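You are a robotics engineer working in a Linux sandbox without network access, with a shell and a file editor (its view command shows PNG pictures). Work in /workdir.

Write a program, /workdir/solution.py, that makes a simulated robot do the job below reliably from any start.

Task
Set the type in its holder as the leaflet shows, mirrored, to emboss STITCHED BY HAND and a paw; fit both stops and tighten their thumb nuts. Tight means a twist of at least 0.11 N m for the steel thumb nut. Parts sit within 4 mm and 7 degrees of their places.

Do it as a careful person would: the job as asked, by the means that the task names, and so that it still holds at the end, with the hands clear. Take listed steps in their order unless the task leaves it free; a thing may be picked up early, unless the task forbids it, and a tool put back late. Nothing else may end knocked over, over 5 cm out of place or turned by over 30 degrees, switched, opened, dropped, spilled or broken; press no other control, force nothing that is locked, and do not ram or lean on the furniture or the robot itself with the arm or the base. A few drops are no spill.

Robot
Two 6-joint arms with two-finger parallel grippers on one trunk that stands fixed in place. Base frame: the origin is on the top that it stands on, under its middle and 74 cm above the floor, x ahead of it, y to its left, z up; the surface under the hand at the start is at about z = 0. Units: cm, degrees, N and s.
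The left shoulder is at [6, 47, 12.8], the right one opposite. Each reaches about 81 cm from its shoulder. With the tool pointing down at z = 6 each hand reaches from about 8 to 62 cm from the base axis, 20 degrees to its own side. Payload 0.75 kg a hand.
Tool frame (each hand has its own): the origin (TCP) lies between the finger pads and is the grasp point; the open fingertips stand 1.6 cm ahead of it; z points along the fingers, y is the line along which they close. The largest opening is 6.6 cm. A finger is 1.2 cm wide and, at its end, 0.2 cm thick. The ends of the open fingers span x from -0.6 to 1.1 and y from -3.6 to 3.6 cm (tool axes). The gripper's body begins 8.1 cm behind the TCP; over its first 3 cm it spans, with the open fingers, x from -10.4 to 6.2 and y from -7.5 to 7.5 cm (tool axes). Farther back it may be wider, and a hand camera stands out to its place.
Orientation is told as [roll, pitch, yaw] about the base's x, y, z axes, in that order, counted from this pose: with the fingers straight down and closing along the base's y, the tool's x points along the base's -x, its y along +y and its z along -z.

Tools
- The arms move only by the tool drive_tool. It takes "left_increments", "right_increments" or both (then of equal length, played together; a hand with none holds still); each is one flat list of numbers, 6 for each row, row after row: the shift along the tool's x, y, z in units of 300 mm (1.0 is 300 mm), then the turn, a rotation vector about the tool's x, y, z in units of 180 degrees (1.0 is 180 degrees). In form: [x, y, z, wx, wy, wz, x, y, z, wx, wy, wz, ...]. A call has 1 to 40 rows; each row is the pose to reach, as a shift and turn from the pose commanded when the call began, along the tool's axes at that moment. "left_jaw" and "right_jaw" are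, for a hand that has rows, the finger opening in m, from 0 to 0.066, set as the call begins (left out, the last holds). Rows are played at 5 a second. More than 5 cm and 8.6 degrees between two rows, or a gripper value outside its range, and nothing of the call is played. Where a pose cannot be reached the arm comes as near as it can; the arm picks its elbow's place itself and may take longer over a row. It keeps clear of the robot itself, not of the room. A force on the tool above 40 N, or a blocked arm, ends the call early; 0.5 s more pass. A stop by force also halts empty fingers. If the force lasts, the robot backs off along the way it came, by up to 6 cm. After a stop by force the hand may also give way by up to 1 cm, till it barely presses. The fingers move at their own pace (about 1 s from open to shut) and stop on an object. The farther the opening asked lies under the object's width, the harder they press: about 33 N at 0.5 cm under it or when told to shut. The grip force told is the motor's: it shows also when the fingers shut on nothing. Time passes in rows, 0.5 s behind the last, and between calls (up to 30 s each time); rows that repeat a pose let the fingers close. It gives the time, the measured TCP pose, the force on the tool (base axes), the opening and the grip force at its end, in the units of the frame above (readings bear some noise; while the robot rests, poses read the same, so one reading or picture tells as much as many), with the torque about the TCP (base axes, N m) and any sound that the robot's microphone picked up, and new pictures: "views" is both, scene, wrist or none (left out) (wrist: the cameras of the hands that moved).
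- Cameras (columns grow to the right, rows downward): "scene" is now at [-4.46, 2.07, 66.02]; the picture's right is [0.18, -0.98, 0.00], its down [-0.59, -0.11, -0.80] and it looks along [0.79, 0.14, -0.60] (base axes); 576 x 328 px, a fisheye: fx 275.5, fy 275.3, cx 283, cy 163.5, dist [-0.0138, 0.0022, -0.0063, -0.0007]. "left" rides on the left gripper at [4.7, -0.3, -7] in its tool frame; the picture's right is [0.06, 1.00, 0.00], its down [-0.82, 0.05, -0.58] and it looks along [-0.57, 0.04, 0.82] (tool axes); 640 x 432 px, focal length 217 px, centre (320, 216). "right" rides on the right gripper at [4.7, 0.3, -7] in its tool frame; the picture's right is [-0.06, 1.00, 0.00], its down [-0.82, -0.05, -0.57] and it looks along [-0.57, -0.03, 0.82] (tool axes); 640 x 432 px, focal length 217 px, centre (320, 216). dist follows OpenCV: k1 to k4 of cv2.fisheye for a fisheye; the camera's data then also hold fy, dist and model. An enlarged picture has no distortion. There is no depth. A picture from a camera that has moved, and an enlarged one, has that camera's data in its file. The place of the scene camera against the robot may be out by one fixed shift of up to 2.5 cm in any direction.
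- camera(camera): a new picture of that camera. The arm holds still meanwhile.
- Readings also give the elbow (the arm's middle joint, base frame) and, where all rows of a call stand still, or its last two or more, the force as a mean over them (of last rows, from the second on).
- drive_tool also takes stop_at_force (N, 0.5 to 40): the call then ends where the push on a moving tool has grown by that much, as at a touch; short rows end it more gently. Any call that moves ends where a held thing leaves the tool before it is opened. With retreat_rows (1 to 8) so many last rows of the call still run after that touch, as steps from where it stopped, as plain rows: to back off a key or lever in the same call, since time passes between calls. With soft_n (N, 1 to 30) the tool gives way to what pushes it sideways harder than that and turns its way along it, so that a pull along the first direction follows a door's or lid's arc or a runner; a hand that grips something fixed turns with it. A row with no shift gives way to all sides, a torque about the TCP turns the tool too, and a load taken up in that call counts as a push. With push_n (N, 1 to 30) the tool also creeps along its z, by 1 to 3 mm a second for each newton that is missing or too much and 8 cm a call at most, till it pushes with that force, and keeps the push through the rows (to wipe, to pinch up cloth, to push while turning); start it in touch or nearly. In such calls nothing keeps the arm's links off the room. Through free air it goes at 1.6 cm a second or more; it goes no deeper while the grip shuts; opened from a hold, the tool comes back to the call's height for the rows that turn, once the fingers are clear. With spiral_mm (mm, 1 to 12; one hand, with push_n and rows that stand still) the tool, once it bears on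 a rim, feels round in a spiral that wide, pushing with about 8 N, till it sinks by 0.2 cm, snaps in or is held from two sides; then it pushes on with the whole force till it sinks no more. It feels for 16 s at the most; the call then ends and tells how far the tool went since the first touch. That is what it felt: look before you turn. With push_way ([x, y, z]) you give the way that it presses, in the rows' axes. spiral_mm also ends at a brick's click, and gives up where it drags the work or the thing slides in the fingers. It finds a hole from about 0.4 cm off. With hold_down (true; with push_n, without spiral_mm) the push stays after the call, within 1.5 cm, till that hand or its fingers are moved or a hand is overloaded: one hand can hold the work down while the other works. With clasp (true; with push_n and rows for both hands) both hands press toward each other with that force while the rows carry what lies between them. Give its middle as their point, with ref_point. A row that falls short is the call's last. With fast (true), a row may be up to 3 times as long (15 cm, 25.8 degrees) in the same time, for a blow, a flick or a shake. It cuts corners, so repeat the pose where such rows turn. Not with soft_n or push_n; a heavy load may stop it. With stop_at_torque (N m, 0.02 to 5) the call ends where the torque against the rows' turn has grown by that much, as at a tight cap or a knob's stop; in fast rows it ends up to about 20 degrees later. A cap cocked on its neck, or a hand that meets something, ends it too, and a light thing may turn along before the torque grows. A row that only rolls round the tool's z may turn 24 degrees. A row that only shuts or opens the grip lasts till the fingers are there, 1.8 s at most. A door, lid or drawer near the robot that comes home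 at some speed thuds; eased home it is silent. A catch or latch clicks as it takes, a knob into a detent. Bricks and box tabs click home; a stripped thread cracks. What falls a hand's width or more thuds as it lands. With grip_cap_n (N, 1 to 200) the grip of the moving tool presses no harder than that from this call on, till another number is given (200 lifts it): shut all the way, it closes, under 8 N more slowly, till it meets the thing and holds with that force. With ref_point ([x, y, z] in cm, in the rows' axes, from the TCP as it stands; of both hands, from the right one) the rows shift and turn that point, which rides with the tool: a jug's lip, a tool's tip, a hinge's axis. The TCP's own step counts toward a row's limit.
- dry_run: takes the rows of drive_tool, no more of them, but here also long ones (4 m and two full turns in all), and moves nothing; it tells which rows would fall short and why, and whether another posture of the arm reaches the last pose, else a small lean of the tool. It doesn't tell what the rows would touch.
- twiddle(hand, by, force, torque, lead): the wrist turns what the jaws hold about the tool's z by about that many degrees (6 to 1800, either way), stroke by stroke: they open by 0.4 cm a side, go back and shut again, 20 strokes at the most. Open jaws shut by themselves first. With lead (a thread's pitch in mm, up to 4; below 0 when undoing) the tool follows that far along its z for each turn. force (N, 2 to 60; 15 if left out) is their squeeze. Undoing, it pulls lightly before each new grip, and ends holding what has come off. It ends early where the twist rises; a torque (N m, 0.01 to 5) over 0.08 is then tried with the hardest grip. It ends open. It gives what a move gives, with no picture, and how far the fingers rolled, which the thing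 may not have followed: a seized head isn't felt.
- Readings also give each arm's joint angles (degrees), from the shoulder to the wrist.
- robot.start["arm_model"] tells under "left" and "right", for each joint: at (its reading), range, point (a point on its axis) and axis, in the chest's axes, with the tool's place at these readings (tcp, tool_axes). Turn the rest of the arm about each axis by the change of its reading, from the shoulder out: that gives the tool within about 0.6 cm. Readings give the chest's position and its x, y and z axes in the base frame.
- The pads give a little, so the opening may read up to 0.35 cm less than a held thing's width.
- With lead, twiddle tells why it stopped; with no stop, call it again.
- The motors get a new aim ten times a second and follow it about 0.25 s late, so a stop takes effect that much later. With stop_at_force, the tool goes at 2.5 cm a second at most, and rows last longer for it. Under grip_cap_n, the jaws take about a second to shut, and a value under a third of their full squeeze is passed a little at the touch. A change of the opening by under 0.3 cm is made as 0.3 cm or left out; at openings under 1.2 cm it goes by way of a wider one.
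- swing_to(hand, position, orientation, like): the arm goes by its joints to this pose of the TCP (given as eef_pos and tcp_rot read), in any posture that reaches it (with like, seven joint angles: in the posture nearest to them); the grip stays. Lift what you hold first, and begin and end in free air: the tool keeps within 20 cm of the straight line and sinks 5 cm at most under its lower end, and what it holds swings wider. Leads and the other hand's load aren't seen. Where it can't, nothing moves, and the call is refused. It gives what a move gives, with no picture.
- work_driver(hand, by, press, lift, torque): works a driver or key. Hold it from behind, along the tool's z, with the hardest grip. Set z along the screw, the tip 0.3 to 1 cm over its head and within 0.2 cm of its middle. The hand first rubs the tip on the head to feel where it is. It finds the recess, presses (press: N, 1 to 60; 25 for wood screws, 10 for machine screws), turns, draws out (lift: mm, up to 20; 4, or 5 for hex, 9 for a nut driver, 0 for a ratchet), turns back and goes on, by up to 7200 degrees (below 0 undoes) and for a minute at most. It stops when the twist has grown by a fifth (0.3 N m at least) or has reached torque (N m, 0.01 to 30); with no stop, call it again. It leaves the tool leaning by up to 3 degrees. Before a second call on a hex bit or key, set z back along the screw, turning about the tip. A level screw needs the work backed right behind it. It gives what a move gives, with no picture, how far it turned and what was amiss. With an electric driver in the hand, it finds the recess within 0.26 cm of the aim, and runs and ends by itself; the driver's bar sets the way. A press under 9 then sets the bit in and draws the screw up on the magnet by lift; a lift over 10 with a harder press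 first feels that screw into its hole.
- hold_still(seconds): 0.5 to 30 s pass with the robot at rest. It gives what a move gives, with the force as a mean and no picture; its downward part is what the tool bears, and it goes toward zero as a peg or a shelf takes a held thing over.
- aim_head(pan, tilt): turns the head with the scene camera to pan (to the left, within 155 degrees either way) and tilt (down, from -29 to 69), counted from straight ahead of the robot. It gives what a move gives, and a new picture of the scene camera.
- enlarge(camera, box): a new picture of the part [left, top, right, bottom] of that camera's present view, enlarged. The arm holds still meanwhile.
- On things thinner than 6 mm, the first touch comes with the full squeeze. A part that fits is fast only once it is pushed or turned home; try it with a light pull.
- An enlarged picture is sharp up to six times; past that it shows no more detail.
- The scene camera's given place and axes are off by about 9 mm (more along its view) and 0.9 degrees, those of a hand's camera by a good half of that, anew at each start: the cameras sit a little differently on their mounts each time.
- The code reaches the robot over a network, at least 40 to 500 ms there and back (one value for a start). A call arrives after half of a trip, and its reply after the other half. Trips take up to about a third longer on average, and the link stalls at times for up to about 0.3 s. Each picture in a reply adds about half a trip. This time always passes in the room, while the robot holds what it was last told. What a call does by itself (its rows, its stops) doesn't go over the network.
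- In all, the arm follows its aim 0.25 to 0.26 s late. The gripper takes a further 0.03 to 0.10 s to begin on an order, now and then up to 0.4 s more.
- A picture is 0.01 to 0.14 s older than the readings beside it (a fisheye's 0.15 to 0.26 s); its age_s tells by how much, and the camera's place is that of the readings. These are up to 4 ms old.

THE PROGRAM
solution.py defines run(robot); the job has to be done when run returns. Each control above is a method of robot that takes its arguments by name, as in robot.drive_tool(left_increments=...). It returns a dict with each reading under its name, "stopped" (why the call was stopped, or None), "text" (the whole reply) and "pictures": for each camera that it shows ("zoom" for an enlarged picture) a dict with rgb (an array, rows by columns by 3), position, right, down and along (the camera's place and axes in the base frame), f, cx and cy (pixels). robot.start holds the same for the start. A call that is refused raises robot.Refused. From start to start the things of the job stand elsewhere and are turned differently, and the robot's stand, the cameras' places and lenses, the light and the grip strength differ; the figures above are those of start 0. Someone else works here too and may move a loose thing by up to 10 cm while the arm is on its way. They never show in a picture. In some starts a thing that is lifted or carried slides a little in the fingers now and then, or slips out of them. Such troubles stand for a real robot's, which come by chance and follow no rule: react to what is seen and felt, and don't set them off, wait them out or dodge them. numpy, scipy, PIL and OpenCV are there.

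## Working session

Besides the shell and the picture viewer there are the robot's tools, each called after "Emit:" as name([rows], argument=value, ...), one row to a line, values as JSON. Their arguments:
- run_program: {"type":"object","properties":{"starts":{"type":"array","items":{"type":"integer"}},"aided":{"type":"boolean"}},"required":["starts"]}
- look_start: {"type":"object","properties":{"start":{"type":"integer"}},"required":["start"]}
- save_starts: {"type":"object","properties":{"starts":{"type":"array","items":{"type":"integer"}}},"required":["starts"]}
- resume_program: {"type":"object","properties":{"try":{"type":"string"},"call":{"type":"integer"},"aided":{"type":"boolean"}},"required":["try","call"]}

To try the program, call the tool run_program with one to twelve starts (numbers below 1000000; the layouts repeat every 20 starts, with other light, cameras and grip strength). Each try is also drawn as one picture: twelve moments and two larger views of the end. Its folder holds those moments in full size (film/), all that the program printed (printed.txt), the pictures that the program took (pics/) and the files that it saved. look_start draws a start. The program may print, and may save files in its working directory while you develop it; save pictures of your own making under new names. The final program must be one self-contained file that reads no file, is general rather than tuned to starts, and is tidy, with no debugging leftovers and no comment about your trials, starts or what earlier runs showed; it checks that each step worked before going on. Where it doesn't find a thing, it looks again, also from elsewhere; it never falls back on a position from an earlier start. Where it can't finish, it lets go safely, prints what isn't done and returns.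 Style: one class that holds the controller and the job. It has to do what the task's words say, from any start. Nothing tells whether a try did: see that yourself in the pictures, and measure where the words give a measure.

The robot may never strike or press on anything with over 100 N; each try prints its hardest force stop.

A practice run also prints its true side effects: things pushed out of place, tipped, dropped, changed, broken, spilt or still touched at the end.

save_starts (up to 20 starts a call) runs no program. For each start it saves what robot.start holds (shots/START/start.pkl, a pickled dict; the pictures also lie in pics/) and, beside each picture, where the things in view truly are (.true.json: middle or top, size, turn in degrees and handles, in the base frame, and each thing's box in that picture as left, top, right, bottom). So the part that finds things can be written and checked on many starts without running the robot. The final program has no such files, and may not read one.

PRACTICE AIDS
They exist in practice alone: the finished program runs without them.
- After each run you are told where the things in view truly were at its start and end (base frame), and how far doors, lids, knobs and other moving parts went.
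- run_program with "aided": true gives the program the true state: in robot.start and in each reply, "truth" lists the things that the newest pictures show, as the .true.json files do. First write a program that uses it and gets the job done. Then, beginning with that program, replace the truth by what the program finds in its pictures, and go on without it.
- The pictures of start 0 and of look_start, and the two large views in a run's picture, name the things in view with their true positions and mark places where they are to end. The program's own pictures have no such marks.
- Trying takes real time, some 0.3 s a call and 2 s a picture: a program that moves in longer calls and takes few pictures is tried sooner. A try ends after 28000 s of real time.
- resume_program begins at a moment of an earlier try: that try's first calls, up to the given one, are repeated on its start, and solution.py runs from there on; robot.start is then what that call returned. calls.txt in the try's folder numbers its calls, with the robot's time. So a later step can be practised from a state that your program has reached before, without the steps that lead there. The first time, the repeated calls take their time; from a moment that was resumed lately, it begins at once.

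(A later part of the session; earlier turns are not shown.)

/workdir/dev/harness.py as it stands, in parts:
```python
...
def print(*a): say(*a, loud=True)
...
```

Emit:
run_program(starts=[1000,1001,1002,1003,1004,1005,1006,1007,1008,1009,1010,1011])

```text
start 1000: the program ran to its end; ended at 1796 s after 1400 calls; force stops 0; side effects: none; picture: runs/026_start1000/film.png
truly, at the start (base frame, cm): type holder middle [29.8, -0.7, 1.4], turned 101.0 degrees; letter s block middle [34.5, -14.0, 0.8], turned 178.0 degrees; letter t block middle [39.0, 25.1, 2.0], turned 68.0 degrees; letter i block middle [28.7, -15.3, 1.2], turned 133.0 degrees; letter t block middle [38.8, 13.9, 2.0], turned 48.0 degrees; letter c block middle [44.7, 26.2, 2.0], turned 18.0 degrees; letter h block middle [42.8, -44.1, 0.8], turned 165.0 degrees; letter e block middle [30.1, 26.6, 2.0], turned -56.0 degrees; letter d block middle [46.7, -31.2, 1.0], turned -76.0 degrees; letter b block middle [29.9, -31.6, 2.0], turned 157.0 degrees; letter y block middle [29.7, 32.1, 2.0], turned -15.0 degrees; space block middle [26.2, 37.9, 1.7], turned 124.0 degrees; letter h block middle [36.2, -33.1, 2.0], turned 8.0 degrees; letter a block middle [42.9, -37.0, 2.0], turned 82.0 degrees; letter n block middle [27.9, 18.6, 2.0], turned -162.0 degrees; letter d block middle [47.0, -26.6, 1.0], turned 99.0 degrees
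truly, at the end (base frame, cm): type holder middle [29.8, -0.8, 1.4], turned 100.0 degrees; letter s block middle [26.3, 6.1, 2.0], turned 100.0 degrees; letter t block middle [27.0, 2.2, 2.0], turned 100.0 degrees; letter i block middle [26.8, 3.4, 2.0], turned 100.0 degrees; letter t block middle [26.6, 4.7, 2.0], turned 100.0 degrees; letter c block middle [27.3, 0.7, 2.0], turned 100.0 degrees; letter h block middle [31.3, 3.2, 2.0], turned 100.0 degrees; letter e block middle [27.8, -2.4, 2.0], turned 100.0 degrees; letter d block middle [32.1, -1.5, 2.0], turned 100.0 degrees; letter b block middle [30.6, 7.0, 2.0], turned 100.0 degrees; letter y block middle [30.9, 5.5, 2.0], turned 100.0 degrees; space block middle [31.1, 4.4, 1.7], turned 100.0 degrees; letter h block middle [27.5, -0.9, 2.0], turned 100.0 degrees; letter a block middle [31.6, 1.6, 2.0], turned 100.0 degrees; letter n block middle [31.9, 0.1, 2.0], turned -80.0 degrees; letter d block middle [28.1, -3.9, 2.0], turned 100.0 degrees
The type is set and both nuts are tight.

start 1001: the program ran to its end; ended at 2076 s after 1978 calls; force stops 0; side effects: none; picture: runs/026_start1001/film.png
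truly, at the start (base frame, cm): type holder middle [34.5, 7.9, 1.4], turned -177.0 degrees; letter s block middle [42.8, -25.6, 2.0], turned -51.0 degrees; letter t block middle [30.2, 35.2, 2.0], turned -87.0 degrees; letter i block middle [42.9, -17.3, 2.0], turned 84.0 degrees; letter t block middle [31.5, 44.0, 0.8], turned -17.0 degrees; letter c block middle [36.2, 36.7, 2.0], turned -153.0 degrees; letter h block middle [47.3, -38.5, 0.8], turned 7.0 degrees; letter e block middle [27.7, 29.8, 2.0], turned 107.0 degrees; letter d block middle [29.2, -36.9, 2.0], turned -6.0 degrees; letter b block middle [31.4, -9.5, 0.7], turned -166.0 degrees; letter y block middle [34.2, 18.0, 2.0], turned 146.0 degrees; letter h block middle [32.6, -31.7, 2.0], turned 62.0 degrees; letter a block middle [30.1, -19.4, 2.0], turned -165.0 degrees; letter n block middle [27.1, 17.7, 2.0], turned 124.0 degrees; letter d block middle [26.0, -15.2, 2.0], turned -16.0 degrees; paw block middle [47.3, 22.0, 0.8], turned 105.0 degrees
truly, at the end (base frame, cm): type holder middle [33.9, 8.8, 1.4], turned -172.0 degrees; letter s block middle [26.8, 5.6, 2.0], turned -172.0 degrees; letter h block middle [30.0, 10.5, 2.0], turned -172.0 degrees; letter e block middle [35.4, 6.8, 2.0], turned -172.0 degrees; letter d block middle [36.9, 7.0, 2.0], turned -172.0 degrees; letter b block middle [13.4, 10.4, 1.2], turned 0.0 degrees; letter y block middle [27.6, 10.1, 2.0], turned -172.0 degrees; letter h block middle [33.9, 6.5, 2.0], turned -172.0 degrees; letter d block middle [34.7, 11.1, 2.0], turned -172.0 degrees; paw block middle [36.3, 11.3, 2.0], turned -172.0 degrees; blue line stop middle [40.1, 7.4, 1.3], turned -173.0 degrees; blue line stop middle [39.5, 11.8, 1.3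], turned -172.0 degrees; steel thumb nut middle [41.3, 7.6, 2.3], turned 30.0 degrees; steel thumb nut middle [40.7, 11.9, 2.3], turned 119.0 degrees; first type board middle [32.4, 29.5, 0.4], turned -90.0 degrees; second type board middle [32.8, -24.3, 0.4], turned -88.0 degrees
Setback: stopped in row 3 (right hand): the held thing left the tool; the commanded pose is now the measured one
Setback: a pose is out of reach
Setback: stopped in row 3 (right hand): the held thing left the tool; the commanded pose is now the measured one
Setback: the fingers cannot get at the I
The type is set and both nuts are tight.

start 1002: the program ran to its end; ended at 1731 s after 1333 calls; force stops 0; side effects: none; picture: runs/026_start1002/film.png
truly, at the start (base frame, cm): type holder middle [31.1, 3.1, 1.4], turned 9.0 degrees; letter s block middle [47.0, -20.5, 1.0], turned 77.0 degrees; letter t block middle [48.5, 21.8, 1.0], turned 109.0 degrees; letter i block middle [33.8, -40.8, 2.0], turned -102.0 degrees; letter t block middle [39.2, 25.9, 2.0], turned 42.0 degrees; letter c block middle [30.7, 32.0, 2.0], turned -28.0 degrees; letter h block middle [31.2, -18.0, 2.0], turned 127.0 degrees; letter e block middle [30.6, 15.1, 2.0], turned 98.0 degrees; letter d block middle [43.9, -39.9, 2.0], turned -77.0 degrees; letter b block middle [40.2, -29.2, 2.0], turned -85.0 degrees; letter y block middle [44.5, 27.0, 2.0], turned -55.0 degrees; space block middle [27.2, 25.4, 1.7], turned -93.0 degrees; letter h block middle [44.4, -24.8, 2.0], turned 26.0 degrees; letter a block middle [30.1, -27.1, 2.0], turned 68.0 degrees; letter n block middle [45.0, 11.3, 2.0], turned 98.0 degrees; letter d block middle [36.1, -22.9, 2.0], turned 80.0 degrees
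truly, at the end (base frame, cm): type holder middle [30.9, 2.8, 1.4], turned 10.0 degrees; letter s block middle [37.9, 6.2, 2.0], turned 10.0 degrees; letter t block middle [34.0, 5.5, 2.0], turned 10.0 degrees; letter i block middle [35.2, 5.7, 2.0], turned -170.0 degrees; letter t block middle [36.4, 6.0, 2.0], turned 10.0 degrees; letter c block middle [32.4, 5.3, 2.0], turned 10.0 degrees; letter h block middle [30.9, 5.0, 2.0], turned 10.0 degrees; letter e block middle [29.4, 4.8, 2.0], turned 10.0 degrees; letter d block middle [30.2, 0.4, 2.0], turned 10.0 degrees; letter b block middle [38.7, 1.9, 2.0], turned 10.0 degrees; letter y block middle [37.3, 1.6, 2.0], turned 10.0 degrees; space block middle [36.1, 1.5, 1.7], turned -170.0 degrees; letter h block middle [35.0, 1.2, 2.0], turned 10.0 degrees; letter a block middle [33.4, 1.0, 2.0], turned 10.0 degrees; letter n block middle [31.8, 0.7, 2.0], turned 10.0 degrees; letter d block middle [27.9, 4.5, 2.0], turned 10.0 degrees
The type is set and both nuts are tight.

start 1003: the program ran to its end; ended at 1821 s after 1512 calls; force stops 0; side effects: none; picture: runs/026_start1003/film.png
truly, at the start (base frame, cm): type holder middle [36.7, -7.7, 1.4], turned 105.0 degrees; letter s block middle [45.7, -39.1, 2.0], turned -74.0 degrees; letter t block middle [42.5, 12.1, 2.0], turned -166.0 degrees; letter i block middle [30.2, -26.2, 2.0], turned 21.0 degrees; letter t block middle [33.4, 5.8, 0.8], turned -79.0 degrees; letter c block middle [39.5, 25.8, 2.0], turned 73.0 degrees; letter h block middle [39.8, -18.3, 1.0], turned 11.0 degrees; letter e block middle [28.9, 34.8, 1.0], turned -23.0 degrees; letter d block middle [26.1, -25.4, 2.0], turned 60.0 degrees; letter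 b block middle [37.9, -34.3, 2.0], turned -115.0 degrees; letter y block middle [42.1, 31.1, 2.0], turned -16.0 degrees; space block middle [30.9, 15.5, 1.7], turned -16.0 degrees; letter h block middle [38.5, -48.7, 1.0], turned -169.0 degrees; letter a block middle [34.3, -35.9, 2.0], turned -96.0 degrees; letter n block middle [28.6, 19.7, 2.0], turned 72.0 degrees; letter d block middle [31.5, -31.3, 2.0], turned -139.0 degrees
truly, at the end (base frame, cm): type holder middle [36.1, -8.1, 1.4], turned 101.0 degrees; letter s block middle [32.5, -1.2, 2.0], turned 101.0 degrees; letter t block middle [32.8, -2.7, 2.0], turned 101.0 degrees; letter i block middle [33.1, -3.9, 2.0], turned -79.0 degrees; letter t block middle [33.3, -5.2, 2.0], turned 101.0 degrees; letter c block middle [33.6, -6.7, 2.0], turned 101.0 degrees; letter h block middle [33.9, -8.3, 2.0], turned 101.0 degrees; letter e block middle [34.2, -9.7, 2.0], turned 101.0 degrees; letter d block middle [34.5, -11.2, 2.0], turned 101.0 degrees; letter b block middle [36.8, -0.4, 2.0], turned 101.0 degrees; letter y block middle [37.1, -1.8, 2.0], turned 101.0 degrees; space block middle [37.3, -2.9, 1.7], turned -79.0 degrees; letter h block middle [37.5, -4.1, 2.0], turned 101.0 degrees; letter a block middle [37.9, -5.7, 2.0], turned 101.0 degrees; letter n block middle [38.1, -7.2, 2.0], turned -79.0 degrees; letter d block middle [38.5, -8.8, 2.0], turned 101.0 degrees
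Setback: the stop does not go into its place
The type is set and both nuts are tight.

start 1004: the program ran to its end; ended at 1877 s after 1399 calls; force stops 0; side effects: none; picture: runs/026_start1004/film.png
truly, at the start (base frame, cm): type holder middle [32.5, -2.0, 1.4], turned -90.0 degrees; letter s block middle [27.3, -29.7, 2.0], turned -82.0 degrees; letter t block middle [26.8, 24.8, 2.0], turned 121.0 degrees; letter i block middle [38.7, -30.7, 2.0], turned 125.0 degrees; letter t block middle [29.9, 33.8, 2.0], turned -83.0 degrees; letter c block middle [27.8, 29.6, 2.0], turned 91.0 degrees; letter h block middle [37.7, -36.4, 2.0], turned -79.0 degrees; letter e block middle [44.6, 21.1, 2.0], turned -177.0 degrees; letter d block middle [30.2, -25.1, 2.0], turned 126.0 degrees; letter b block middle [47.0, -27.9, 0.7], turned 168.0 degrees; letter y block middle [35.1, 24.6, 2.0], turned -98.0 degrees; space block middle [43.8, 17.1, 1.7], turned -32.0 degrees; letter h block middle [29.0, -41.0, 2.0], turned -14.0 degrees; letter a block middle [37.5, -20.5, 2.0], turned -134.0 degrees; letter n block middle [30.4, 13.0, 2.0], turned 109.0 degrees; letter d block middle [36.0, -40.2, 2.0], turned 154.0 degrees
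truly, at the end (base frame, cm): type holder middle [32.3, -1.8, 1.4], turned -89.0 degrees; letter s block middle [34.6, -9.2, 2.0], turned -89.0 degrees; letter t block middle [34.5, -5.2, 2.0], turned -89.0 degrees; letter i block middle [34.6, -6.5, 2.0], turned 91.0 degrees; letter t block middle [34.6, -7.7, 2.0], turned -89.0 degrees; letter c block middle [34.6, -3.7, 2.0], turned -89.0 degrees; letter h block middle [34.5, -2.1, 2.0], turned -89.0 degrees; letter e block middle [34.5, -0.6, 2.0], turned -89.0 degrees; letter d block middle [34.5, 0.9, 2.0], turned -89.0 degrees; letter b block middle [30.3, -9.3, 2.0], turned -89.0 degrees; letter y block middle [30.2, -7.9, 2.0], turned -89.0 degrees; space block middle [30.2, -6.7, 1.7], turned -89.0 degrees; letter h block middle [30.2, -5.5, 2.0], turned -89.0 degrees; letter a block middle [30.2, -3.9, 2.0], turned -89.0 degrees; letter n block middle [30.1, -2.3, 2.0], turned 91.0 degrees; letter d block middle [30.1, -0.7, 2.0], turned -89.0 degrees
The type is set and both nuts are tight.

start 1005: the program ran to its end; ended at 1292 s after 1286 calls; force stops 0; side effects: none; picture: runs/026_start1005/film.png
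truly, at the start (base frame, cm): type holder middle [31.8, 0.1, 1.4], turned 39.0 degrees; letter s block middle [45.1, -29.5, 2.0], turned -90.0 degrees; letter t block middle [38.4, 13.3, 2.0], turned 171.0 degrees; letter t block middle [35.1, 36.1, 2.0], turned -99.0 degrees; letter c block middle [45.5, 14.4, 2.0], turned 40.0 degrees; letter h block middle [41.5, -24.8, 2.0], turned 117.0 degrees; letter e block middle [40.1, 22.0, 2.0], turned -122.0 degrees; letter d block middle [28.7, -43.4, 1.0], turned 20.0 degrees; letter b block middle [37.9, -19.3, 2.0], turned 149.0 degrees; letter y block middle [40.4, 28.0, 2.0], turned 164.0 degrees; space block middle [42.2, 36.0, 1.7], turned 97.0 degrees; letter h block middle [34.2, -33.3, 2.0], turned 101.0 degrees; letter a block middle [24.4, -13.8, 0.8], turned -65.0 degrees; letter n block middle [26.8, 36.5, 2.0], turned 96.0 degrees; letter d block middle [30.7, -23.9, 2.0], turned -63.0 degrees; paw block middle [36.3, 20.4, 2.0], turned -35.0 degrees
truly, at the end (base frame, cm): type holder middle [31.7, -0.4, 1.4], turned 39.0 degrees; letter s block middle [36.0, 6.1, 2.0], turned 39.0 degrees; letter t block middle [33.0, 3.5, 2.0], turned 39.0 degrees; letter i block middle [34.0, 4.3, 2.0], turned -141.0 degrees; letter t block middle [34.9, 5.1, 2.0], turned 39.0 degrees; letter c block middle [31.8, 2.6, 2.0], turned 39.0 degrees; letter h block middle [36.0, 0.3, 2.0], turned 39.0 degrees; letter e block middle [29.4, 0.6, 2.0], turned 39.0 degrees; letter d block middle [32.2, -2.8, 2.0], turned 39.0 degrees; letter b block middle [38.9, 2.7, 2.0], turned 39.0 degrees; letter y block middle [37.8, 1.8, 2.0], turned 39.0 degrees; space block middle [36.9, 1.0, 1.7], turned 39.0 degrees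; letter h block middle [30.5, 1.5, 2.0], turned 39.0 degrees; letter a block middle [34.7, -0.7, 2.0], turned 39.0 degrees; letter n block middle [33.5, -1.8, 2.0], turned 39.0 degrees; letter d block middle [28.2, -0.4, 2.0], turned 39.0 degrees
The type is set and both nuts are tight.

start 1006: the program ran to its end; ended at 1779 s after 1275 calls; force stops 0; side effects: none; picture: runs/026_start1006/film.png
truly, at the start (base frame, cm): type holder middle [31.4, 0.8, 1.4], turned -13.0 degrees; letter s block middle [40.1, -15.0, 2.0], turned -61.0 degrees; letter t block middle [38.1, 16.3, 2.0], turned -94.0 degrees; letter i block middle [27.1, -26.9, 2.0], turned 158.0 degrees; letter t block middle [36.7, 36.9, 2.0], turned 122.0 degrees; letter c block middle [41.1, 12.1, 2.0], turned 130.0 degrees; letter h block middle [41.2, -25.9, 2.0], turned -34.0 degrees; letter e block middle [31.6, 32.7, 2.0], turned 163.0 degrees; letter d block middle [41.0, -38.5, 2.0], turned 110.0 degrees; letter b block middle [31.5, -32.1, 2.0], turned 125.0 degrees; letter y block middle [39.4, 32.7, 2.0], turned 11.0 degrees; space block middle [33.7, 12.4, 1.7], turned -132.0 degrees; letter h block middle [36.2, -42.5, 1.0], turned -172.0 degrees; letter a block middle [35.9, -36.1, 2.0], turned 140.0 degrees; letter n block middle [38.3, 26.9, 2.0], turned -176.0 degrees; letter d block middle [32.7, -15.6, 2.0], turned 137.0 degrees
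truly, at the end (base frame, cm): type holder middle [31.3, 1.7, 1.4], turned -17.0 degrees; letter s block middle [39.0, 1.5, 2.0], turned -18.0 degrees; letter t block middle [37.6, 2.1, 2.0], turned -17.0 degrees; letter i block middle [36.4, 2.4, 2.0], turned 163.0 degrees; letter t block middle [35.2, 2.7, 2.0], turned -17.0 degrees; letter c block middle [33.7, 3.2, 2.0], turned -17.0 degrees; letter h block middle [32.2, 3.7, 2.0], turned -17.0 degrees; letter e block middle [30.8, 4.1, 2.0], turned -17.0 degrees; letter d block middle [29.3, 4.6, 2.0], turned -17.0 degrees; letter b block middle [37.8, -2.6, 2.0], turned -17.0 degrees; letter y block middle [36.4, -2.2, 2.0], turned -17.0 degrees; space block middle [35.3, -1.9, 1.7], turned 163.0 degrees; letter h block middle [34.2, -1.5, 2.0], turned -17.0 degrees; letter a block middle [32.6, -1.0, 2.0], turned -17.0 degrees; letter n block middle [31.1, -0.5, 2.0], turned 163.0 degrees; letter d block middle [29.6, 0.0, 2.0], turned -17.0 degrees
Setback: the S is not where it was
The type is set and both nuts are tight.

start 1007: the program ran to its end; ended at 2126 s after 1428 calls; force stops 0; side effects: none; picture: runs/026_start1007/film.png
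truly, at the start (base frame, cm): type holder middle [37.4, -3.2, 1.4], turned -90.0 degrees; letter s block middle [45.7, -23.9, 2.0], turned -173.0 degrees; letter t block middle [28.5, 13.8, 2.0], turned 164.0 degrees; letter i block middle [41.9, -31.4, 2.0], turned -123.0 degrees; letter t block middle [26.8, 30.4, 2.0], turned -59.0 degrees; letter c block middle [45.4, 38.8, 0.8], turned -19.0 degrees; letter h block middle [31.6, -38.2, 2.0], turned -66.0 degrees; letter e block middle [31.7, 21.1, 2.0], turned 111.0 degrees; letter d block middle [38.2, -40.3, 2.0], turned 132.0 degrees; letter b block middle [34.8, -34.4, 2.0], turned 155.0 degrees; letter y block middle [35.9, 21.1, 2.0], turned 0.0 degrees; space block middle [32.6, 30.0, 1.7], turned -1.0 degrees; letter h block middle [26.6, -16.7, 2.0], turned -127.0 degrees; letter a block middle [37.6, -16.9, 2.0], turned -48.0 degrees; letter n block middle [27.6, 34.7, 2.0], turned -156.0 degrees; letter d block middle [29.7, -27.0, 2.0], turned -169.0 degrees
truly, at the end (base frame, cm): type holder middle [36.3, -3.2, 1.4], turned -88.0 degrees; letter s block middle [38.8, -10.6, 2.0], turned -88.0 degrees; letter t block middle [38.7, -6.6, 2.0], turned -88.0 degrees; letter i block middle [38.7, -7.8, 2.0], turned -88.0 degrees; letter t block middle [38.7, -9.1, 2.0], turned -88.0 degrees; letter c block middle [38.6, -5.0, 2.0], turned -88.0 degrees; letter h block middle [34.3, -7.0, 2.0], turned -88.0 degrees; letter e block middle [38.5, -1.9, 2.0], turned -88.0 degrees; letter d block middle [34.1, -2.2, 2.0], turned -88.0 degrees; letter b block middle [34.4, -10.8, 2.0], turned -88.0 degrees; letter y block middle [34.4, -9.3, 2.0], turned -88.0 degrees; space block middle [34.3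, -8.2, 1.7], turned 92.0 degrees; letter h block middle [38.5, -3.4, 2.0], turned -88.0 degrees; letter a block middle [34.2, -5.4, 2.0], turned -88.0 degrees; letter n block middle [34.2, -3.8, 2.0], turned -88.0 degrees; letter d block middle [38.5, -0.4, 2.0], turned -88.0 degrees
Setback: the C is not where it was
The type is set and both nuts are tight.

start 1008: the program ran to its end; ended at 2244 s after 1863 calls; force stops 0; side effects: none; picture: runs/026_start1008/film.png
truly, at the start (base frame, cm): type holder middle [34.8, 5.6, 1.4], turned -4.0 degrees; letter s block middle [40.4, -32.4, 2.0], turned 12.0 degrees; letter t block middle [41.2, 30.9, 2.0], turned -176.0 degrees; letter i block middle [33.4, -13.2, 0.5], turned -97.0 degrees; letter t block middle [40.4, 37.7, 2.0], turned 150.0 degrees; letter c block middle [34.5, 26.8, 2.0], turned -79.0 degrees; letter h block middle [28.3, -38.8, 2.0], turned 180.0 degrees; letter e block middle [26.1, 16.9, 2.0], turned -29.0 degrees; letter d block middle [36.8, -34.7, 2.0], turned -40.0 degrees; letter b block middle [29.5, -14.6, 0.7], turned 70.0 degrees; letter y block middle [38.9, 25.1, 2.0], turned 71.0 degrees; space block middle [29.6, 19.7, 1.7], turned 145.0 degrees; letter h block middle [49.0, -29.7, 1.0], turned -75.0 degrees; letter a block middle [43.7, -39.3, 2.0], turned -89.0 degrees; letter n block middle [29.9, 23.4, 2.0], turned -77.0 degrees; letter d block middle [39.7, -21.9, 2.0], turned -169.0 degrees
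truly, at the end (base frame, cm): type holder middle [35.1, 5.7, 1.4], turned -7.0 degrees; letter s block middle [42.7, 7.0, 2.0], turned -7.0 degrees; letter t block middle [41.2, 7.1, 2.0], turned -7.0 degrees; letter i block middle [40.0, 7.3, 2.0], turned 173.0 degrees; letter t block middle [38.8, 7.5, 2.0], turned -7.0 degrees; letter c block middle [37.2, 7.7, 2.0], turned -7.0 degrees; letter h block middle [35.6, 7.9, 2.0], turned -7.0 degrees; letter e block middle [34.2, 8.0, 2.0], turned -7.0 degrees; letter d block middle [33.7, 3.7, 2.0], turned -7.0 degrees; letter b block middle [42.2, 2.6, 2.0], turned -7.0 degrees; letter y block middle [40.8, 2.8, 2.0], turned -7.0 degrees; space block middle [39.7, 3.0, 1.7], turned -7.0 degrees; letter h block middle [38.5, 3.1, 2.0], turned -7.0 degrees; letter a block middle [36.9, 3.3, 2.0], turned -7.0 degrees; letter n block middle [35.3, 3.5, 2.0], turned 173.0 degrees; letter d block middle [32.7, 8.3, 2.0], turned -7.0 degrees
Setback: the E is not where it was
Setback: stopped in row 3 (left hand): the held thing left the tool; the commanded pose is now the measured one
Setback: stopped in row 5 (left hand): the held thing left the tool; the commanded pose is now the measured one
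Setback: the nut does not catch on its stud
The type is set and both nuts are tight.

start 1009: the program ran to its end; ended at 1824 s after 1444 calls; force stops 0; side effects: none; picture: runs/026_start1009/film.png
truly, at the start (base frame, cm): type holder middle [36.6, -1.1, 1.4], turned -149.0 degrees; letter s block middle [45.3, -27.6, 2.0], turned -165.0 degrees; letter t block middle [35.2, 26.3, 2.0], turned -81.0 degrees; letter i block middle [41.8, -32.1, 2.0], turned 178.0 degrees; letter t block middle [26.7, 12.6, 2.0], turned 86.0 degrees; letter c block middle [41.2, 11.8, 2.0], turned -87.0 degrees; letter h block middle [39.3, -40.5, 2.0], turned -74.0 degrees; letter e block middle [47.4, 32.6, 0.7], turned 82.0 degrees; letter d block middle [40.1, -28.2, 2.0], turned 139.0 degrees; letter b block middle [40.0, -19.0, 2.0], turned 87.0 degrees; letter y block middle [30.5, 17.5, 2.0], turned -17.0 degrees; space block middle [37.5, 12.9, 1.7], turned 171.0 degrees; letter h block middle [46.0, -32.8, 2.0], turned -18.0 degrees; letter a block middle [48.6, -39.2, 1.0], turned 67.0 degrees; letter n block middle [32.9, 9.7, 1.0], turned 14.0 degrees; letter d block middle [35.4, -14.8, 1.0], turned -170.0 degrees
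truly, at the end (base frame, cm): type holder middle [35.0, 0.7, 1.4], turned -141.0 degrees; letter s block middle [30.6, -5.8, 2.0], turned -141.0 degrees; letter t block middle [33.7, -3.2, 2.0], turned -141.0 degrees; letter i block middle [32.7, -4.0, 2.0], turned -141.0 degrees; letter t block middle [31.7, -4.8, 2.0], turned -141.0 degrees; letter c block middle [34.9, -2.3, 2.0], turned -141.0 degrees; letter h block middle [30.7, 0.0, 2.0], turned -141.0 degrees; letter e block middle [37.3, -0.2, 2.0], turned -140.0 degrees; letter d block middle [38.5, 0.7, 2.0], turned -141.0 degrees; letter b block middle [27.8, -2.4, 2.0], turned -141.0 degrees; letter y block middle [28.9, -1.5, 2.0], turned -141.0 degrees; space block middle [29.8, -0.7, 1.7], turned -141.0 degrees; letter h block middle [36.1, -1.2, 2.0], turned -141.0 degrees; letter a block middle [31.9, 1.0, 2.0], turned -141.0 degrees; letter n block middle [33.2, 2.0, 2.0], turned -141.0 degrees; letter d block middle [34.4, 3.1, 2.0], turned -141.0 degrees
The type is set and both nuts are tight.

start 1010: the program ran to its end; ended at 1578 s after 1531 calls; force stops 0; side effects: none; picture: runs/026_start1010/film.png
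truly, at the start (base frame, cm): type holder middle [37.5, 3.4, 1.4], turned 176.0 degrees; letter s block middle [47.2, -43.3, 0.8], turned 27.0 degrees; letter t block middle [36.0, 25.2, 2.0], turned -163.0 degrees; letter i block middle [27.2, -23.4, 2.0], turned -163.0 degrees; letter t block middle [37.2, 36.1, 2.0], turned -112.0 degrees; letter c block middle [31.6, 16.2, 2.0], turned -70.0 degrees; letter h block middle [31.2, -40.5, 2.0], turned -106.0 degrees; letter e block middle [42.2, 39.2, 0.7], turned 99.0 degrees; letter d block middle [26.9, -17.6, 2.0], turned 66.0 degrees; letter b block middle [38.7, -30.1, 2.0], turned -50.0 degrees; letter y block middle [32.7, 32.7, 2.0], turned 45.0 degrees; space block middle [26.6, 36.5, 1.7], turned 175.0 degrees; letter h block middle [30.8, -34.0, 2.0], turned -10.0 degrees; letter a block middle [36.9, -38.2, 2.0], turned -9.0 degrees; letter n block middle [48.7, 22.2, 1.0], turned 88.0 degrees; letter d block middle [44.2, -31.9, 2.0], turned -11.0 degrees
truly, at the end (base frame, cm): type holder middle [35.5, 6.3, 1.4], turned -167.0 degrees; letter s block middle [28.7, 2.5, 2.0], turned -167.0 degrees; letter t block middle [30.2, 2.8, 2.0], turned -167.0 degrees; letter t block middle [32.6, 3.4, 2.0], turned -167.0 degrees; letter c block middle [34.1, 3.7, 2.0], turned -167.0 degrees; letter h block middle [35.7, 4.1, 2.0], turned -167.0 degrees; letter e block middle [37.2, 4.4, 2.0], turned -167.0 degrees; letter d block middle [36.1, 8.7, 2.0], turned -167.0 degrees; letter b block middle [27.7, 6.8, 2.0], turned -167.0 degrees; letter y block middle [29.1, 7.1, 2.0], turned -167.0 degrees; letter h block middle [31.4, 7.7, 2.0], turned -167.0 degrees; letter a block middle [33.0, 8.0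, 2.0], turned -167.0 degrees; letter n block middle [34.5, 8.3, 2.0], turned -167.0 degrees; letter d block middle [38.6, 4.8, 2.0], turned -168.0 degrees; paw block middle [37.7, 9.1, 2.0], turned -167.0 degrees; blue line stop middle [41.7, 5.6, 1.3], turned -167.0 degrees
Setback: the fingers did not close on the nut
The type is set and both nuts are tight.

start 1011: the program ran to its end; ended at 1867 s after 1555 calls; force stops 0; side effects: none; picture: runs/026_start1011/film.png
truly, at the start (base frame, cm): type holder middle [33.5, -3.1, 1.4], turned 35.0 degrees; letter s block middle [26.1, -35.2, 2.0], turned 134.0 degrees; letter t block middle [39.8, 25.0, 2.0], turned 134.0 degrees; letter i block middle [44.5, -35.3, 2.0], turned -122.0 degrees; letter t block middle [28.6, 27.3, 2.0], turned 28.0 degrees; letter c block middle [34.4, 39.8, 1.0], turned -11.0 degrees; letter h block middle [41.2, -21.9, 2.0], turned 44.0 degrees; letter e block middle [37.3, 40.0, 0.7], turned 173.0 degrees; letter d block middle [35.8, -15.7, 0.8], turned -20.0 degrees; letter b block middle [31.2, -28.4, 2.0], turned -22.0 degrees; letter y block middle [35.3, 25.5, 2.0], turned 90.0 degrees; space block middle [27.1, 20.7, 1.7], turned -57.0 degrees; letter h block middle [31.4, -16.0, 0.8], turned -130.0 degrees; letter a block middle [47.4, -43.4, 0.8], turned 115.0 degrees; letter n block middle [43.2, 18.6, 2.0], turned -116.0 degrees; letter d block middle [38.0, -41.8, 2.0], turned -29.0 degrees
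truly, at the end (base frame, cm): type holder middle [33.5, -4.2, 1.4], turned 34.0 degrees; letter s block middle [38.4, 1.8, 2.0], turned 34.0 degrees; letter t block middle [35.1, -0.5, 2.0], turned 34.0 degrees; letter i block middle [36.2, 0.2, 2.0], turned 34.0 degrees; letter t block middle [37.2, 1.0, 2.0], turned 34.0 degrees; letter c block middle [33.8, -1.3, 2.0], turned 34.0 degrees; letter h block middle [32.5, -2.2, 2.0], turned 34.0 degrees; letter e block middle [31.3, -3.1, 2.0], turned 34.0 degrees; letter d block middle [33.8, -6.6, 2.0], turned 34.0 degrees; letter b block middle [41.0, -1.8, 2.0], turned 34.0 degrees; letter y block middle [39.7, -2.6, 2.0], turned 34.0 degrees; space block middle [38.8, -3.3, 1.7], turned -146.0 degrees; letter h block middle [37.8, -3.9, 2.0], turned 34.0 degrees; letter a block middle [36.5, -4.8, 2.0], turned 34.0 degrees; letter n block middle [35.2, -5.7, 2.0], turned -146.0 degrees; letter d block middle [30.0, -3.9, 2.0], turned 34.0 degrees
The type is set and both nuts are tight.
```

View /workdir/runs/026_start1001/film.png

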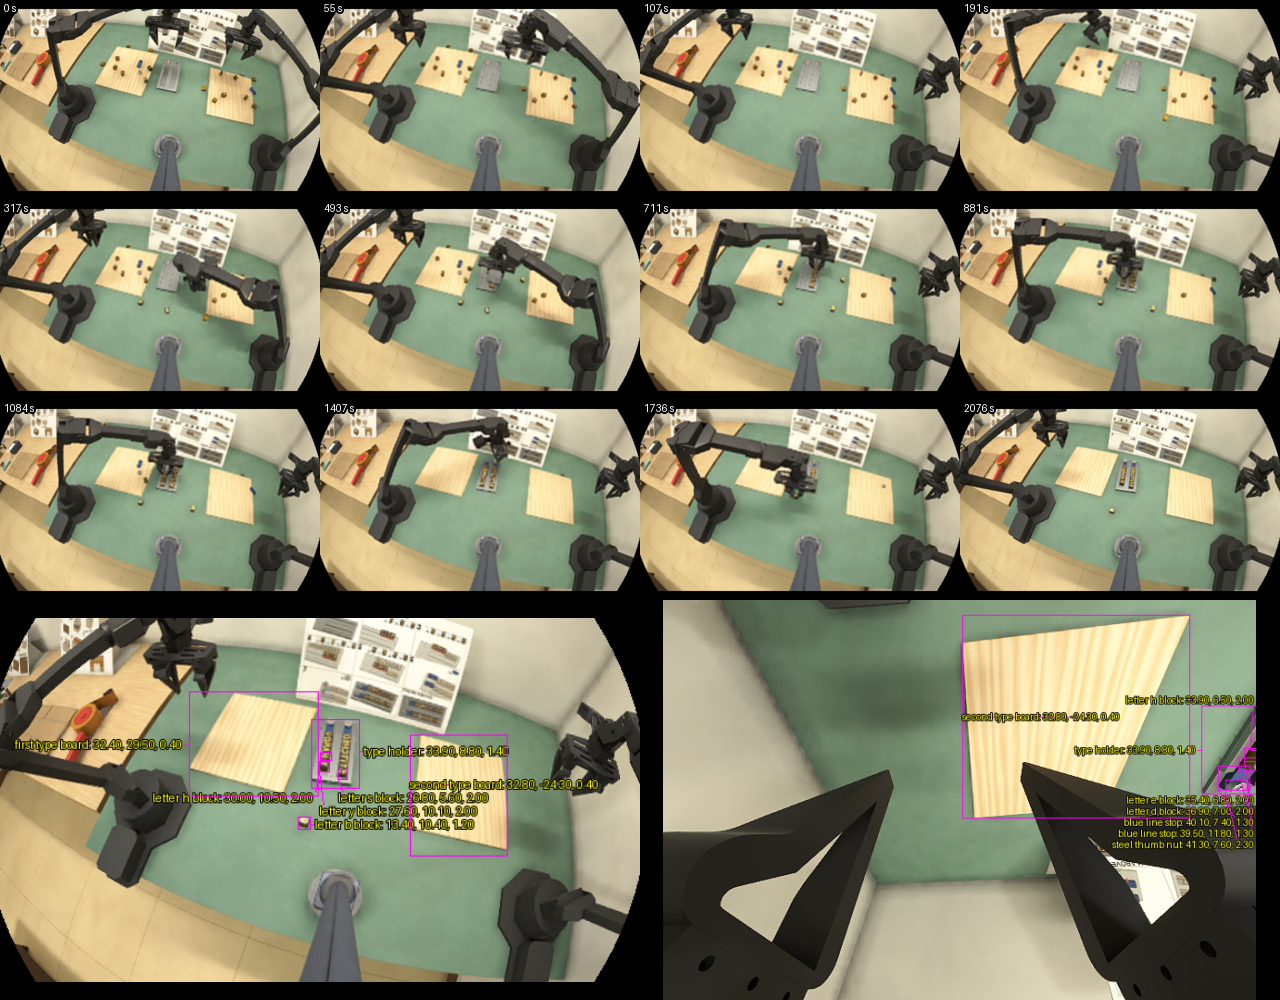

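```bash
cd /workdir; ls runs/026_start1001 runs/026_start1001/film; ls runs/026_start1001/pics | wc -l; ls runs/026_start1001/pics | tail -5; head -5 runs/026_start1001/calls.txt | cut -c1-200; du -sh runs/026*; cat dev/sheet.py
```

```text
runs/026_start1001:
calls.txt
film
film.png
pics
printed.txt
solution.py

runs/026_start1001/film:
00_0s.png
01_55s.png
02_107s.png
03_191s.png
04_317s.png
05_493s.png
06_711s.png
07_881s.png
08_1084s.png
09_1407s.png
10_1736s.png
11_2076s.png
1766
991_zoom.png
997_zoom.json
997_zoom.png
999_zoom.json
999_zoom.png
1 1.8 s swing_to
2 3.5 s swing_to
3 5.6 s drive_tool
4 5.7 s camera
5 5.8 s enlarge
211M	runs/026_start1000
288M	runs/026_start1001
174M	runs/026_start1002
212M	runs/026_start1003
182M	runs/026_start1004
193M	runs/026_start1005
191M	runs/026_start1006
199M	runs/026_start1007
287M	runs/026_start1008
198M	runs/026_start1009
244M	runs/026_start1010
200M	runs/026_start1011
import sys,cv2,numpy as np,glob,os
def sheet(ims,out,cols=3,w=640,labels=None):
    t=[]
    for i,im in enumerate(ims):
        if im.ndim==2: im=cv2.cvtColor(im,cv2.COLOR_GRAY2BGR)
        s=w/max(im.shape[:2]); im=cv2.resize(im,None,fx=s,fy=s,interpolation=cv2.INTER_AREA if s<1 else cv2.INTER_CUBIC)
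        if labels: cv2.putText(im,str(labels[i]),(4,16),0,.5,(0,255,255),1,cv2.LINE_AA)
        t.append(im)
    rows=[]
    for k in range(0,len(t),cols):
        r=t[k:k+cols]; H=max(i.shape[0] for i in r); c=np.zeros((H,w*cols,3),np.uint8)
        for j,i in enumerate(r): c[:i.shape[0],j*w:j*w+i.shape[1]]=i
        rows.append(c)
    cv2.imwrite(out,np.vstack(rows))
if __name__=='__main__':
    run=sorted(glob.glob('/workdir/runs/%s*'%sys.argv[1]))[0]; cols=int(sys.argv[2]); w=int(sys.argv[3]); fs=[]
    for n in sys.argv[4:]:
        if '-' in n:
            a,b=map(int,n.split('-')); 
            for k in range(a,b+1): fs+=sorted(glob.glob(run+'/pics/%03d_*.png'%k))
        else: fs+=sorted(glob.glob(run+'/pics/%03d_*.png'%int(n)))
    sheet([cv2.imread(f) for f in fs],'/workdir/tmp/a.png',cols,w,[os.path.basename(f)[:-4] for f in fs])
```

```bash
cd /workdir && cat runs/026_start1001/printed.txt; awk '$2>560 && $2<800' runs/026_start1001/calls.txt | awk '{printf "%s:%s:%s ", $1,int($2),substr($4,1,2)}' | fold -w 200 | head -30; ls runs/026_start1001/pics | sort -n | sed -n '1,6p'; ls runs/026_start1001/pics/*.png | wc -l
```

```text
Setback: stopped in row 3 (right hand): the held thing left the tool; the commanded pose is now the measured one
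Setback: a pose is out of reach
Setback: stopped in row 3 (right hand): the held thing left the tool; the commanded pose is now the measured one
Setback: the fingers cannot get at the I
The type is set and both nuts are tight.
482:560:dr 483:560:en 484:561:ca 485:563:dr 486:563:en 487:564:dr 488:566:dr 489:566:dr 490:567:dr 491:569:dr 492:569:en 493:571:dr 494:572:en 495:573:dr 496:574:dr 497:575:dr 498:576:dr 499:578:dr 50
0:578:en 501:578:ca 502:581:dr 503:585:dr 504:585:en 505:586:dr 506:587:dr 507:588:dr 508:590:dr 509:590:en 510:594:dr 511:594:en 512:594:ca 513:595:dr 514:595:en 515:595:ca 516:596:dr 517:596:en 518:
597:ca 519:598:dr 520:598:en 521:598:ca 522:600:dr 523:600:en 524:600:ca 525:601:dr 526:602:dr 527:602:ca 528:602:en 529:605:dr 530:605:en 531:605:ca 532:609:dr 533:609:en 534:610:dr 535:612:dr 536:61
3:dr 537:614:dr 538:614:en 539:617:dr 540:617:en 541:617:ca 542:618:dr 543:618:en 544:618:ca 545:619:dr 546:619:en 547:620:ca 548:620:dr 549:620:en 550:621:ca 551:621:dr 552:621:en 553:622:ca 554:623:
dr 555:623:en 556:623:ca 557:625:dr 558:625:en 559:625:ca 560:626:dr 561:627:dr 562:627:ca 563:628:en 564:630:dr 565:633:dr 566:633:en 567:633:ca 568:640:dr 569:640:en 570:641:dr 571:642:dr 572:644:dr
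 573:645:dr 574:645:en 575:650:dr 576:650:en 577:651:dr 578:652:dr 579:653:dr 580:655:dr 581:657:dr 582:657:en 583:657:ca 584:664:dr 585:664:en 586:665:dr 587:666:dr 588:667:dr 589:668:dr 590:668:en 5
91:673:dr 592:673:en 593:674:dr 594:675:dr 595:676:dr 596:677:dr 597:681:dr 598:684:dr 599:684:en 600:684:ca 601:692:dr 602:692:en 603:693:dr 604:694:dr 605:695:dr 606:696:dr 607:697:en 608:702:dr 609
:702:en 610:703:ca 611:704:dr 612:704:en 613:704:ca 614:705:dr 615:705:en 616:705:ca 617:706:dr 618:706:en 619:706:ca 620:708:dr 621:708:en 622:708:ca 623:709:dr 624:709:en 625:710:ca 626:711:dr 627:7
11:en 628:711:ca 629:712:dr 630:713:dr 631:713:ca 632:713:en 633:716:dr 634:719:dr 635:719:en 636:719:ca 637:723:dr 638:723:en 639:725:dr 640:726:dr 641:727:dr 642:728:dr 643:728:en 644:733:dr 645:733
:en 646:734:dr 647:735:dr 648:736:dr 649:737:dr 650:741:dr 651:744:dr 652:744:en 653:745:ca 654:752:dr 655:752:en 656:754:dr 657:755:dr 658:756:dr 659:757:dr 660:757:en 661:763:dr 662:763:en 663:764:c
a 664:765:dr 665:765:en 666:765:ca 667:766:dr 668:766:en 669:766:ca 670:767:dr 671:767:en 672:767:ca 673:768:dr 674:768:en 675:768:ca 676:769:dr 677:769:en 678:769:ca 679:771:dr 680:771:en 681:771:ca 
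682:773:dr 683:773:en 684:773:ca 685:774:dr 686:775:dr 687:775:ca 688:775:en 689:777:dr 690:777:en 691:777:ca 692:779:dr 693:779:en 694:781:dr 695:782:dr 696:783:dr 697:784:dr 698:784:en 699:786:dr 70
0:786:en 701:787:ca 702:788:dr 703:788:en 704:788:ca 705:789:dr 706:789:en 707:789:ca 708:790:dr 709:790:en 710:790:ca 711:792:dr 712:792:en 713:792:ca 714:794:dr 715:794:en 716:794:ca 717:795:dr 718:
796:dr 719:796:ca 720:796:en 721:799:dr 722:799:en 000_left.json
000_left.png
000_right.json
000_right.png
000_scene.json
000_scene.png
883
```

```bash
cd /workdir && python dev/sheet.py 026_start1001 6 320 563-612 && python -c "
import cv2; print(cv2.imread('tmp/a.png').shape)"
```

```text
(1080, 1920, 3)
```

View /workdir/tmp/a.png

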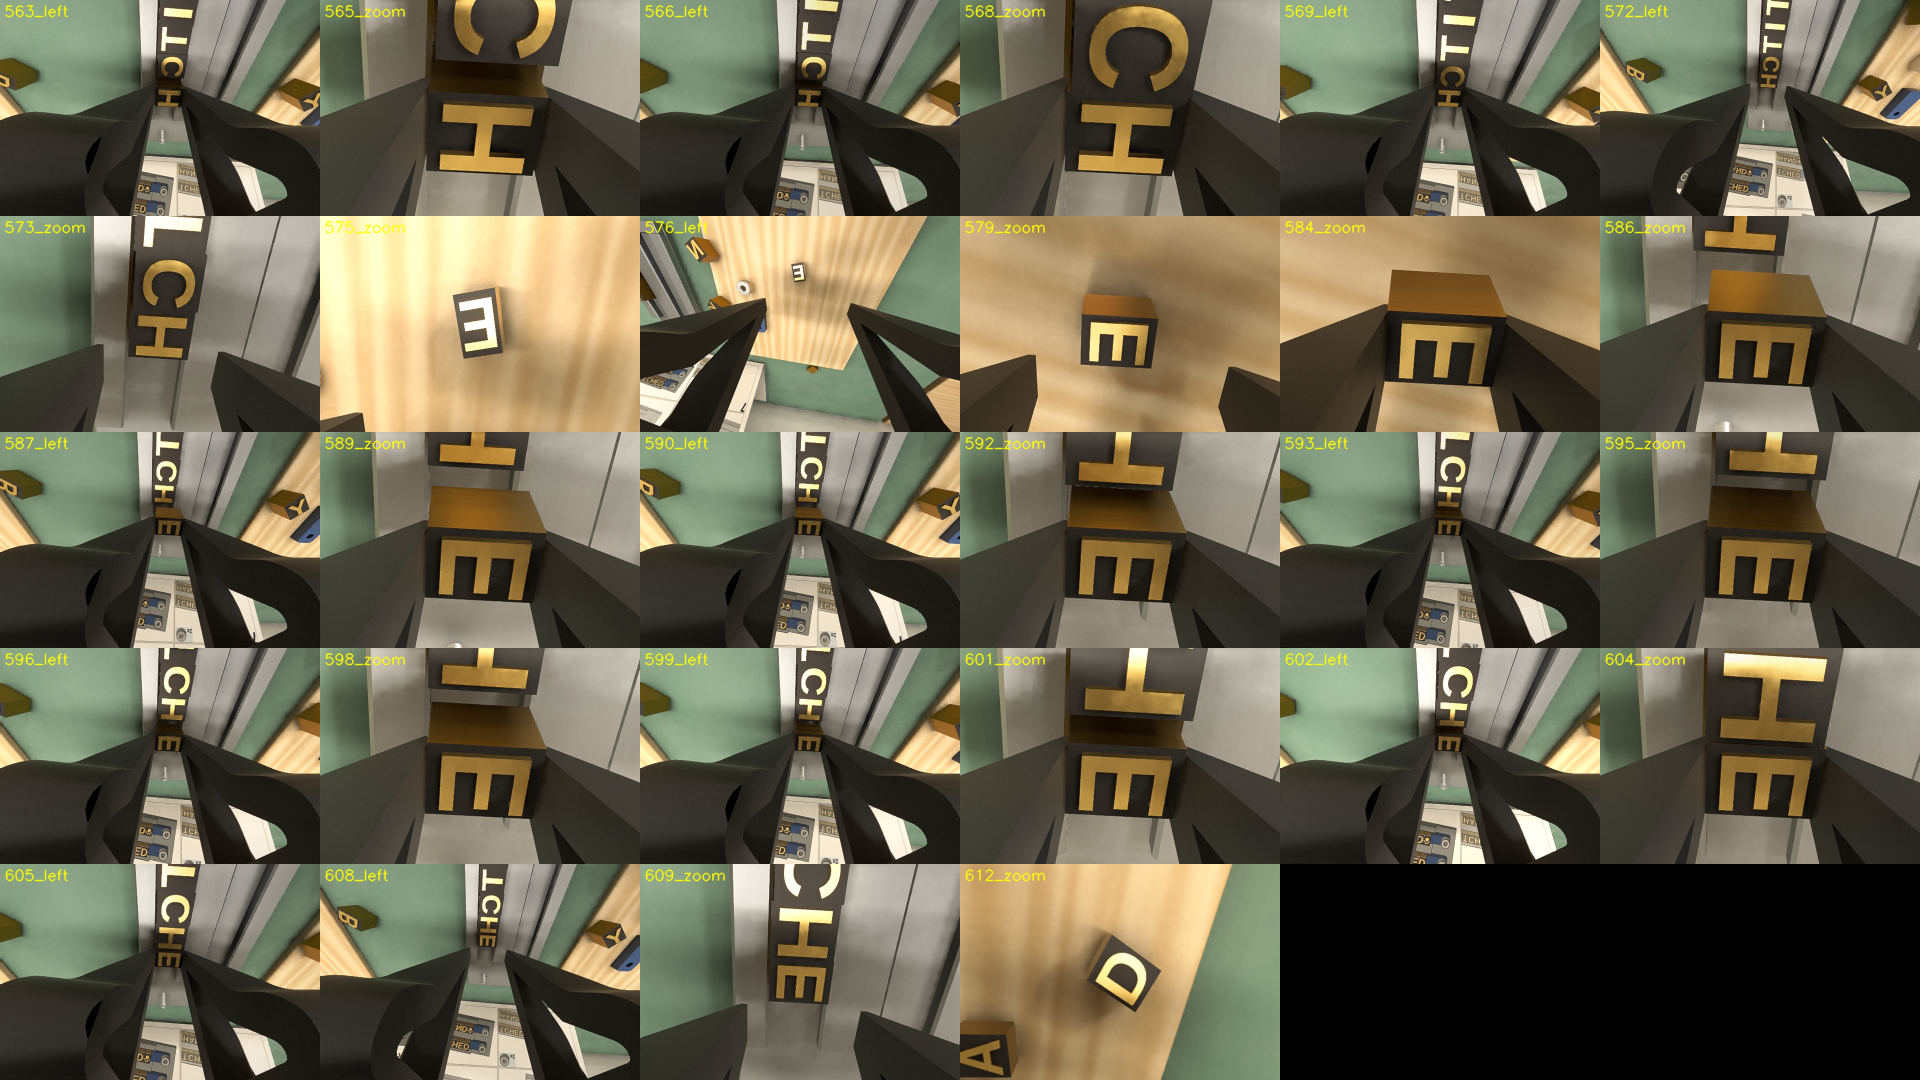

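```bash
cd /workdir && python dev/sheet.py 026_start1001 7 270 645-745 && python -c "
import cv2; print(cv2.imread('tmp/a.png').shape)"
```

```text
(1456, 1890, 3)
```

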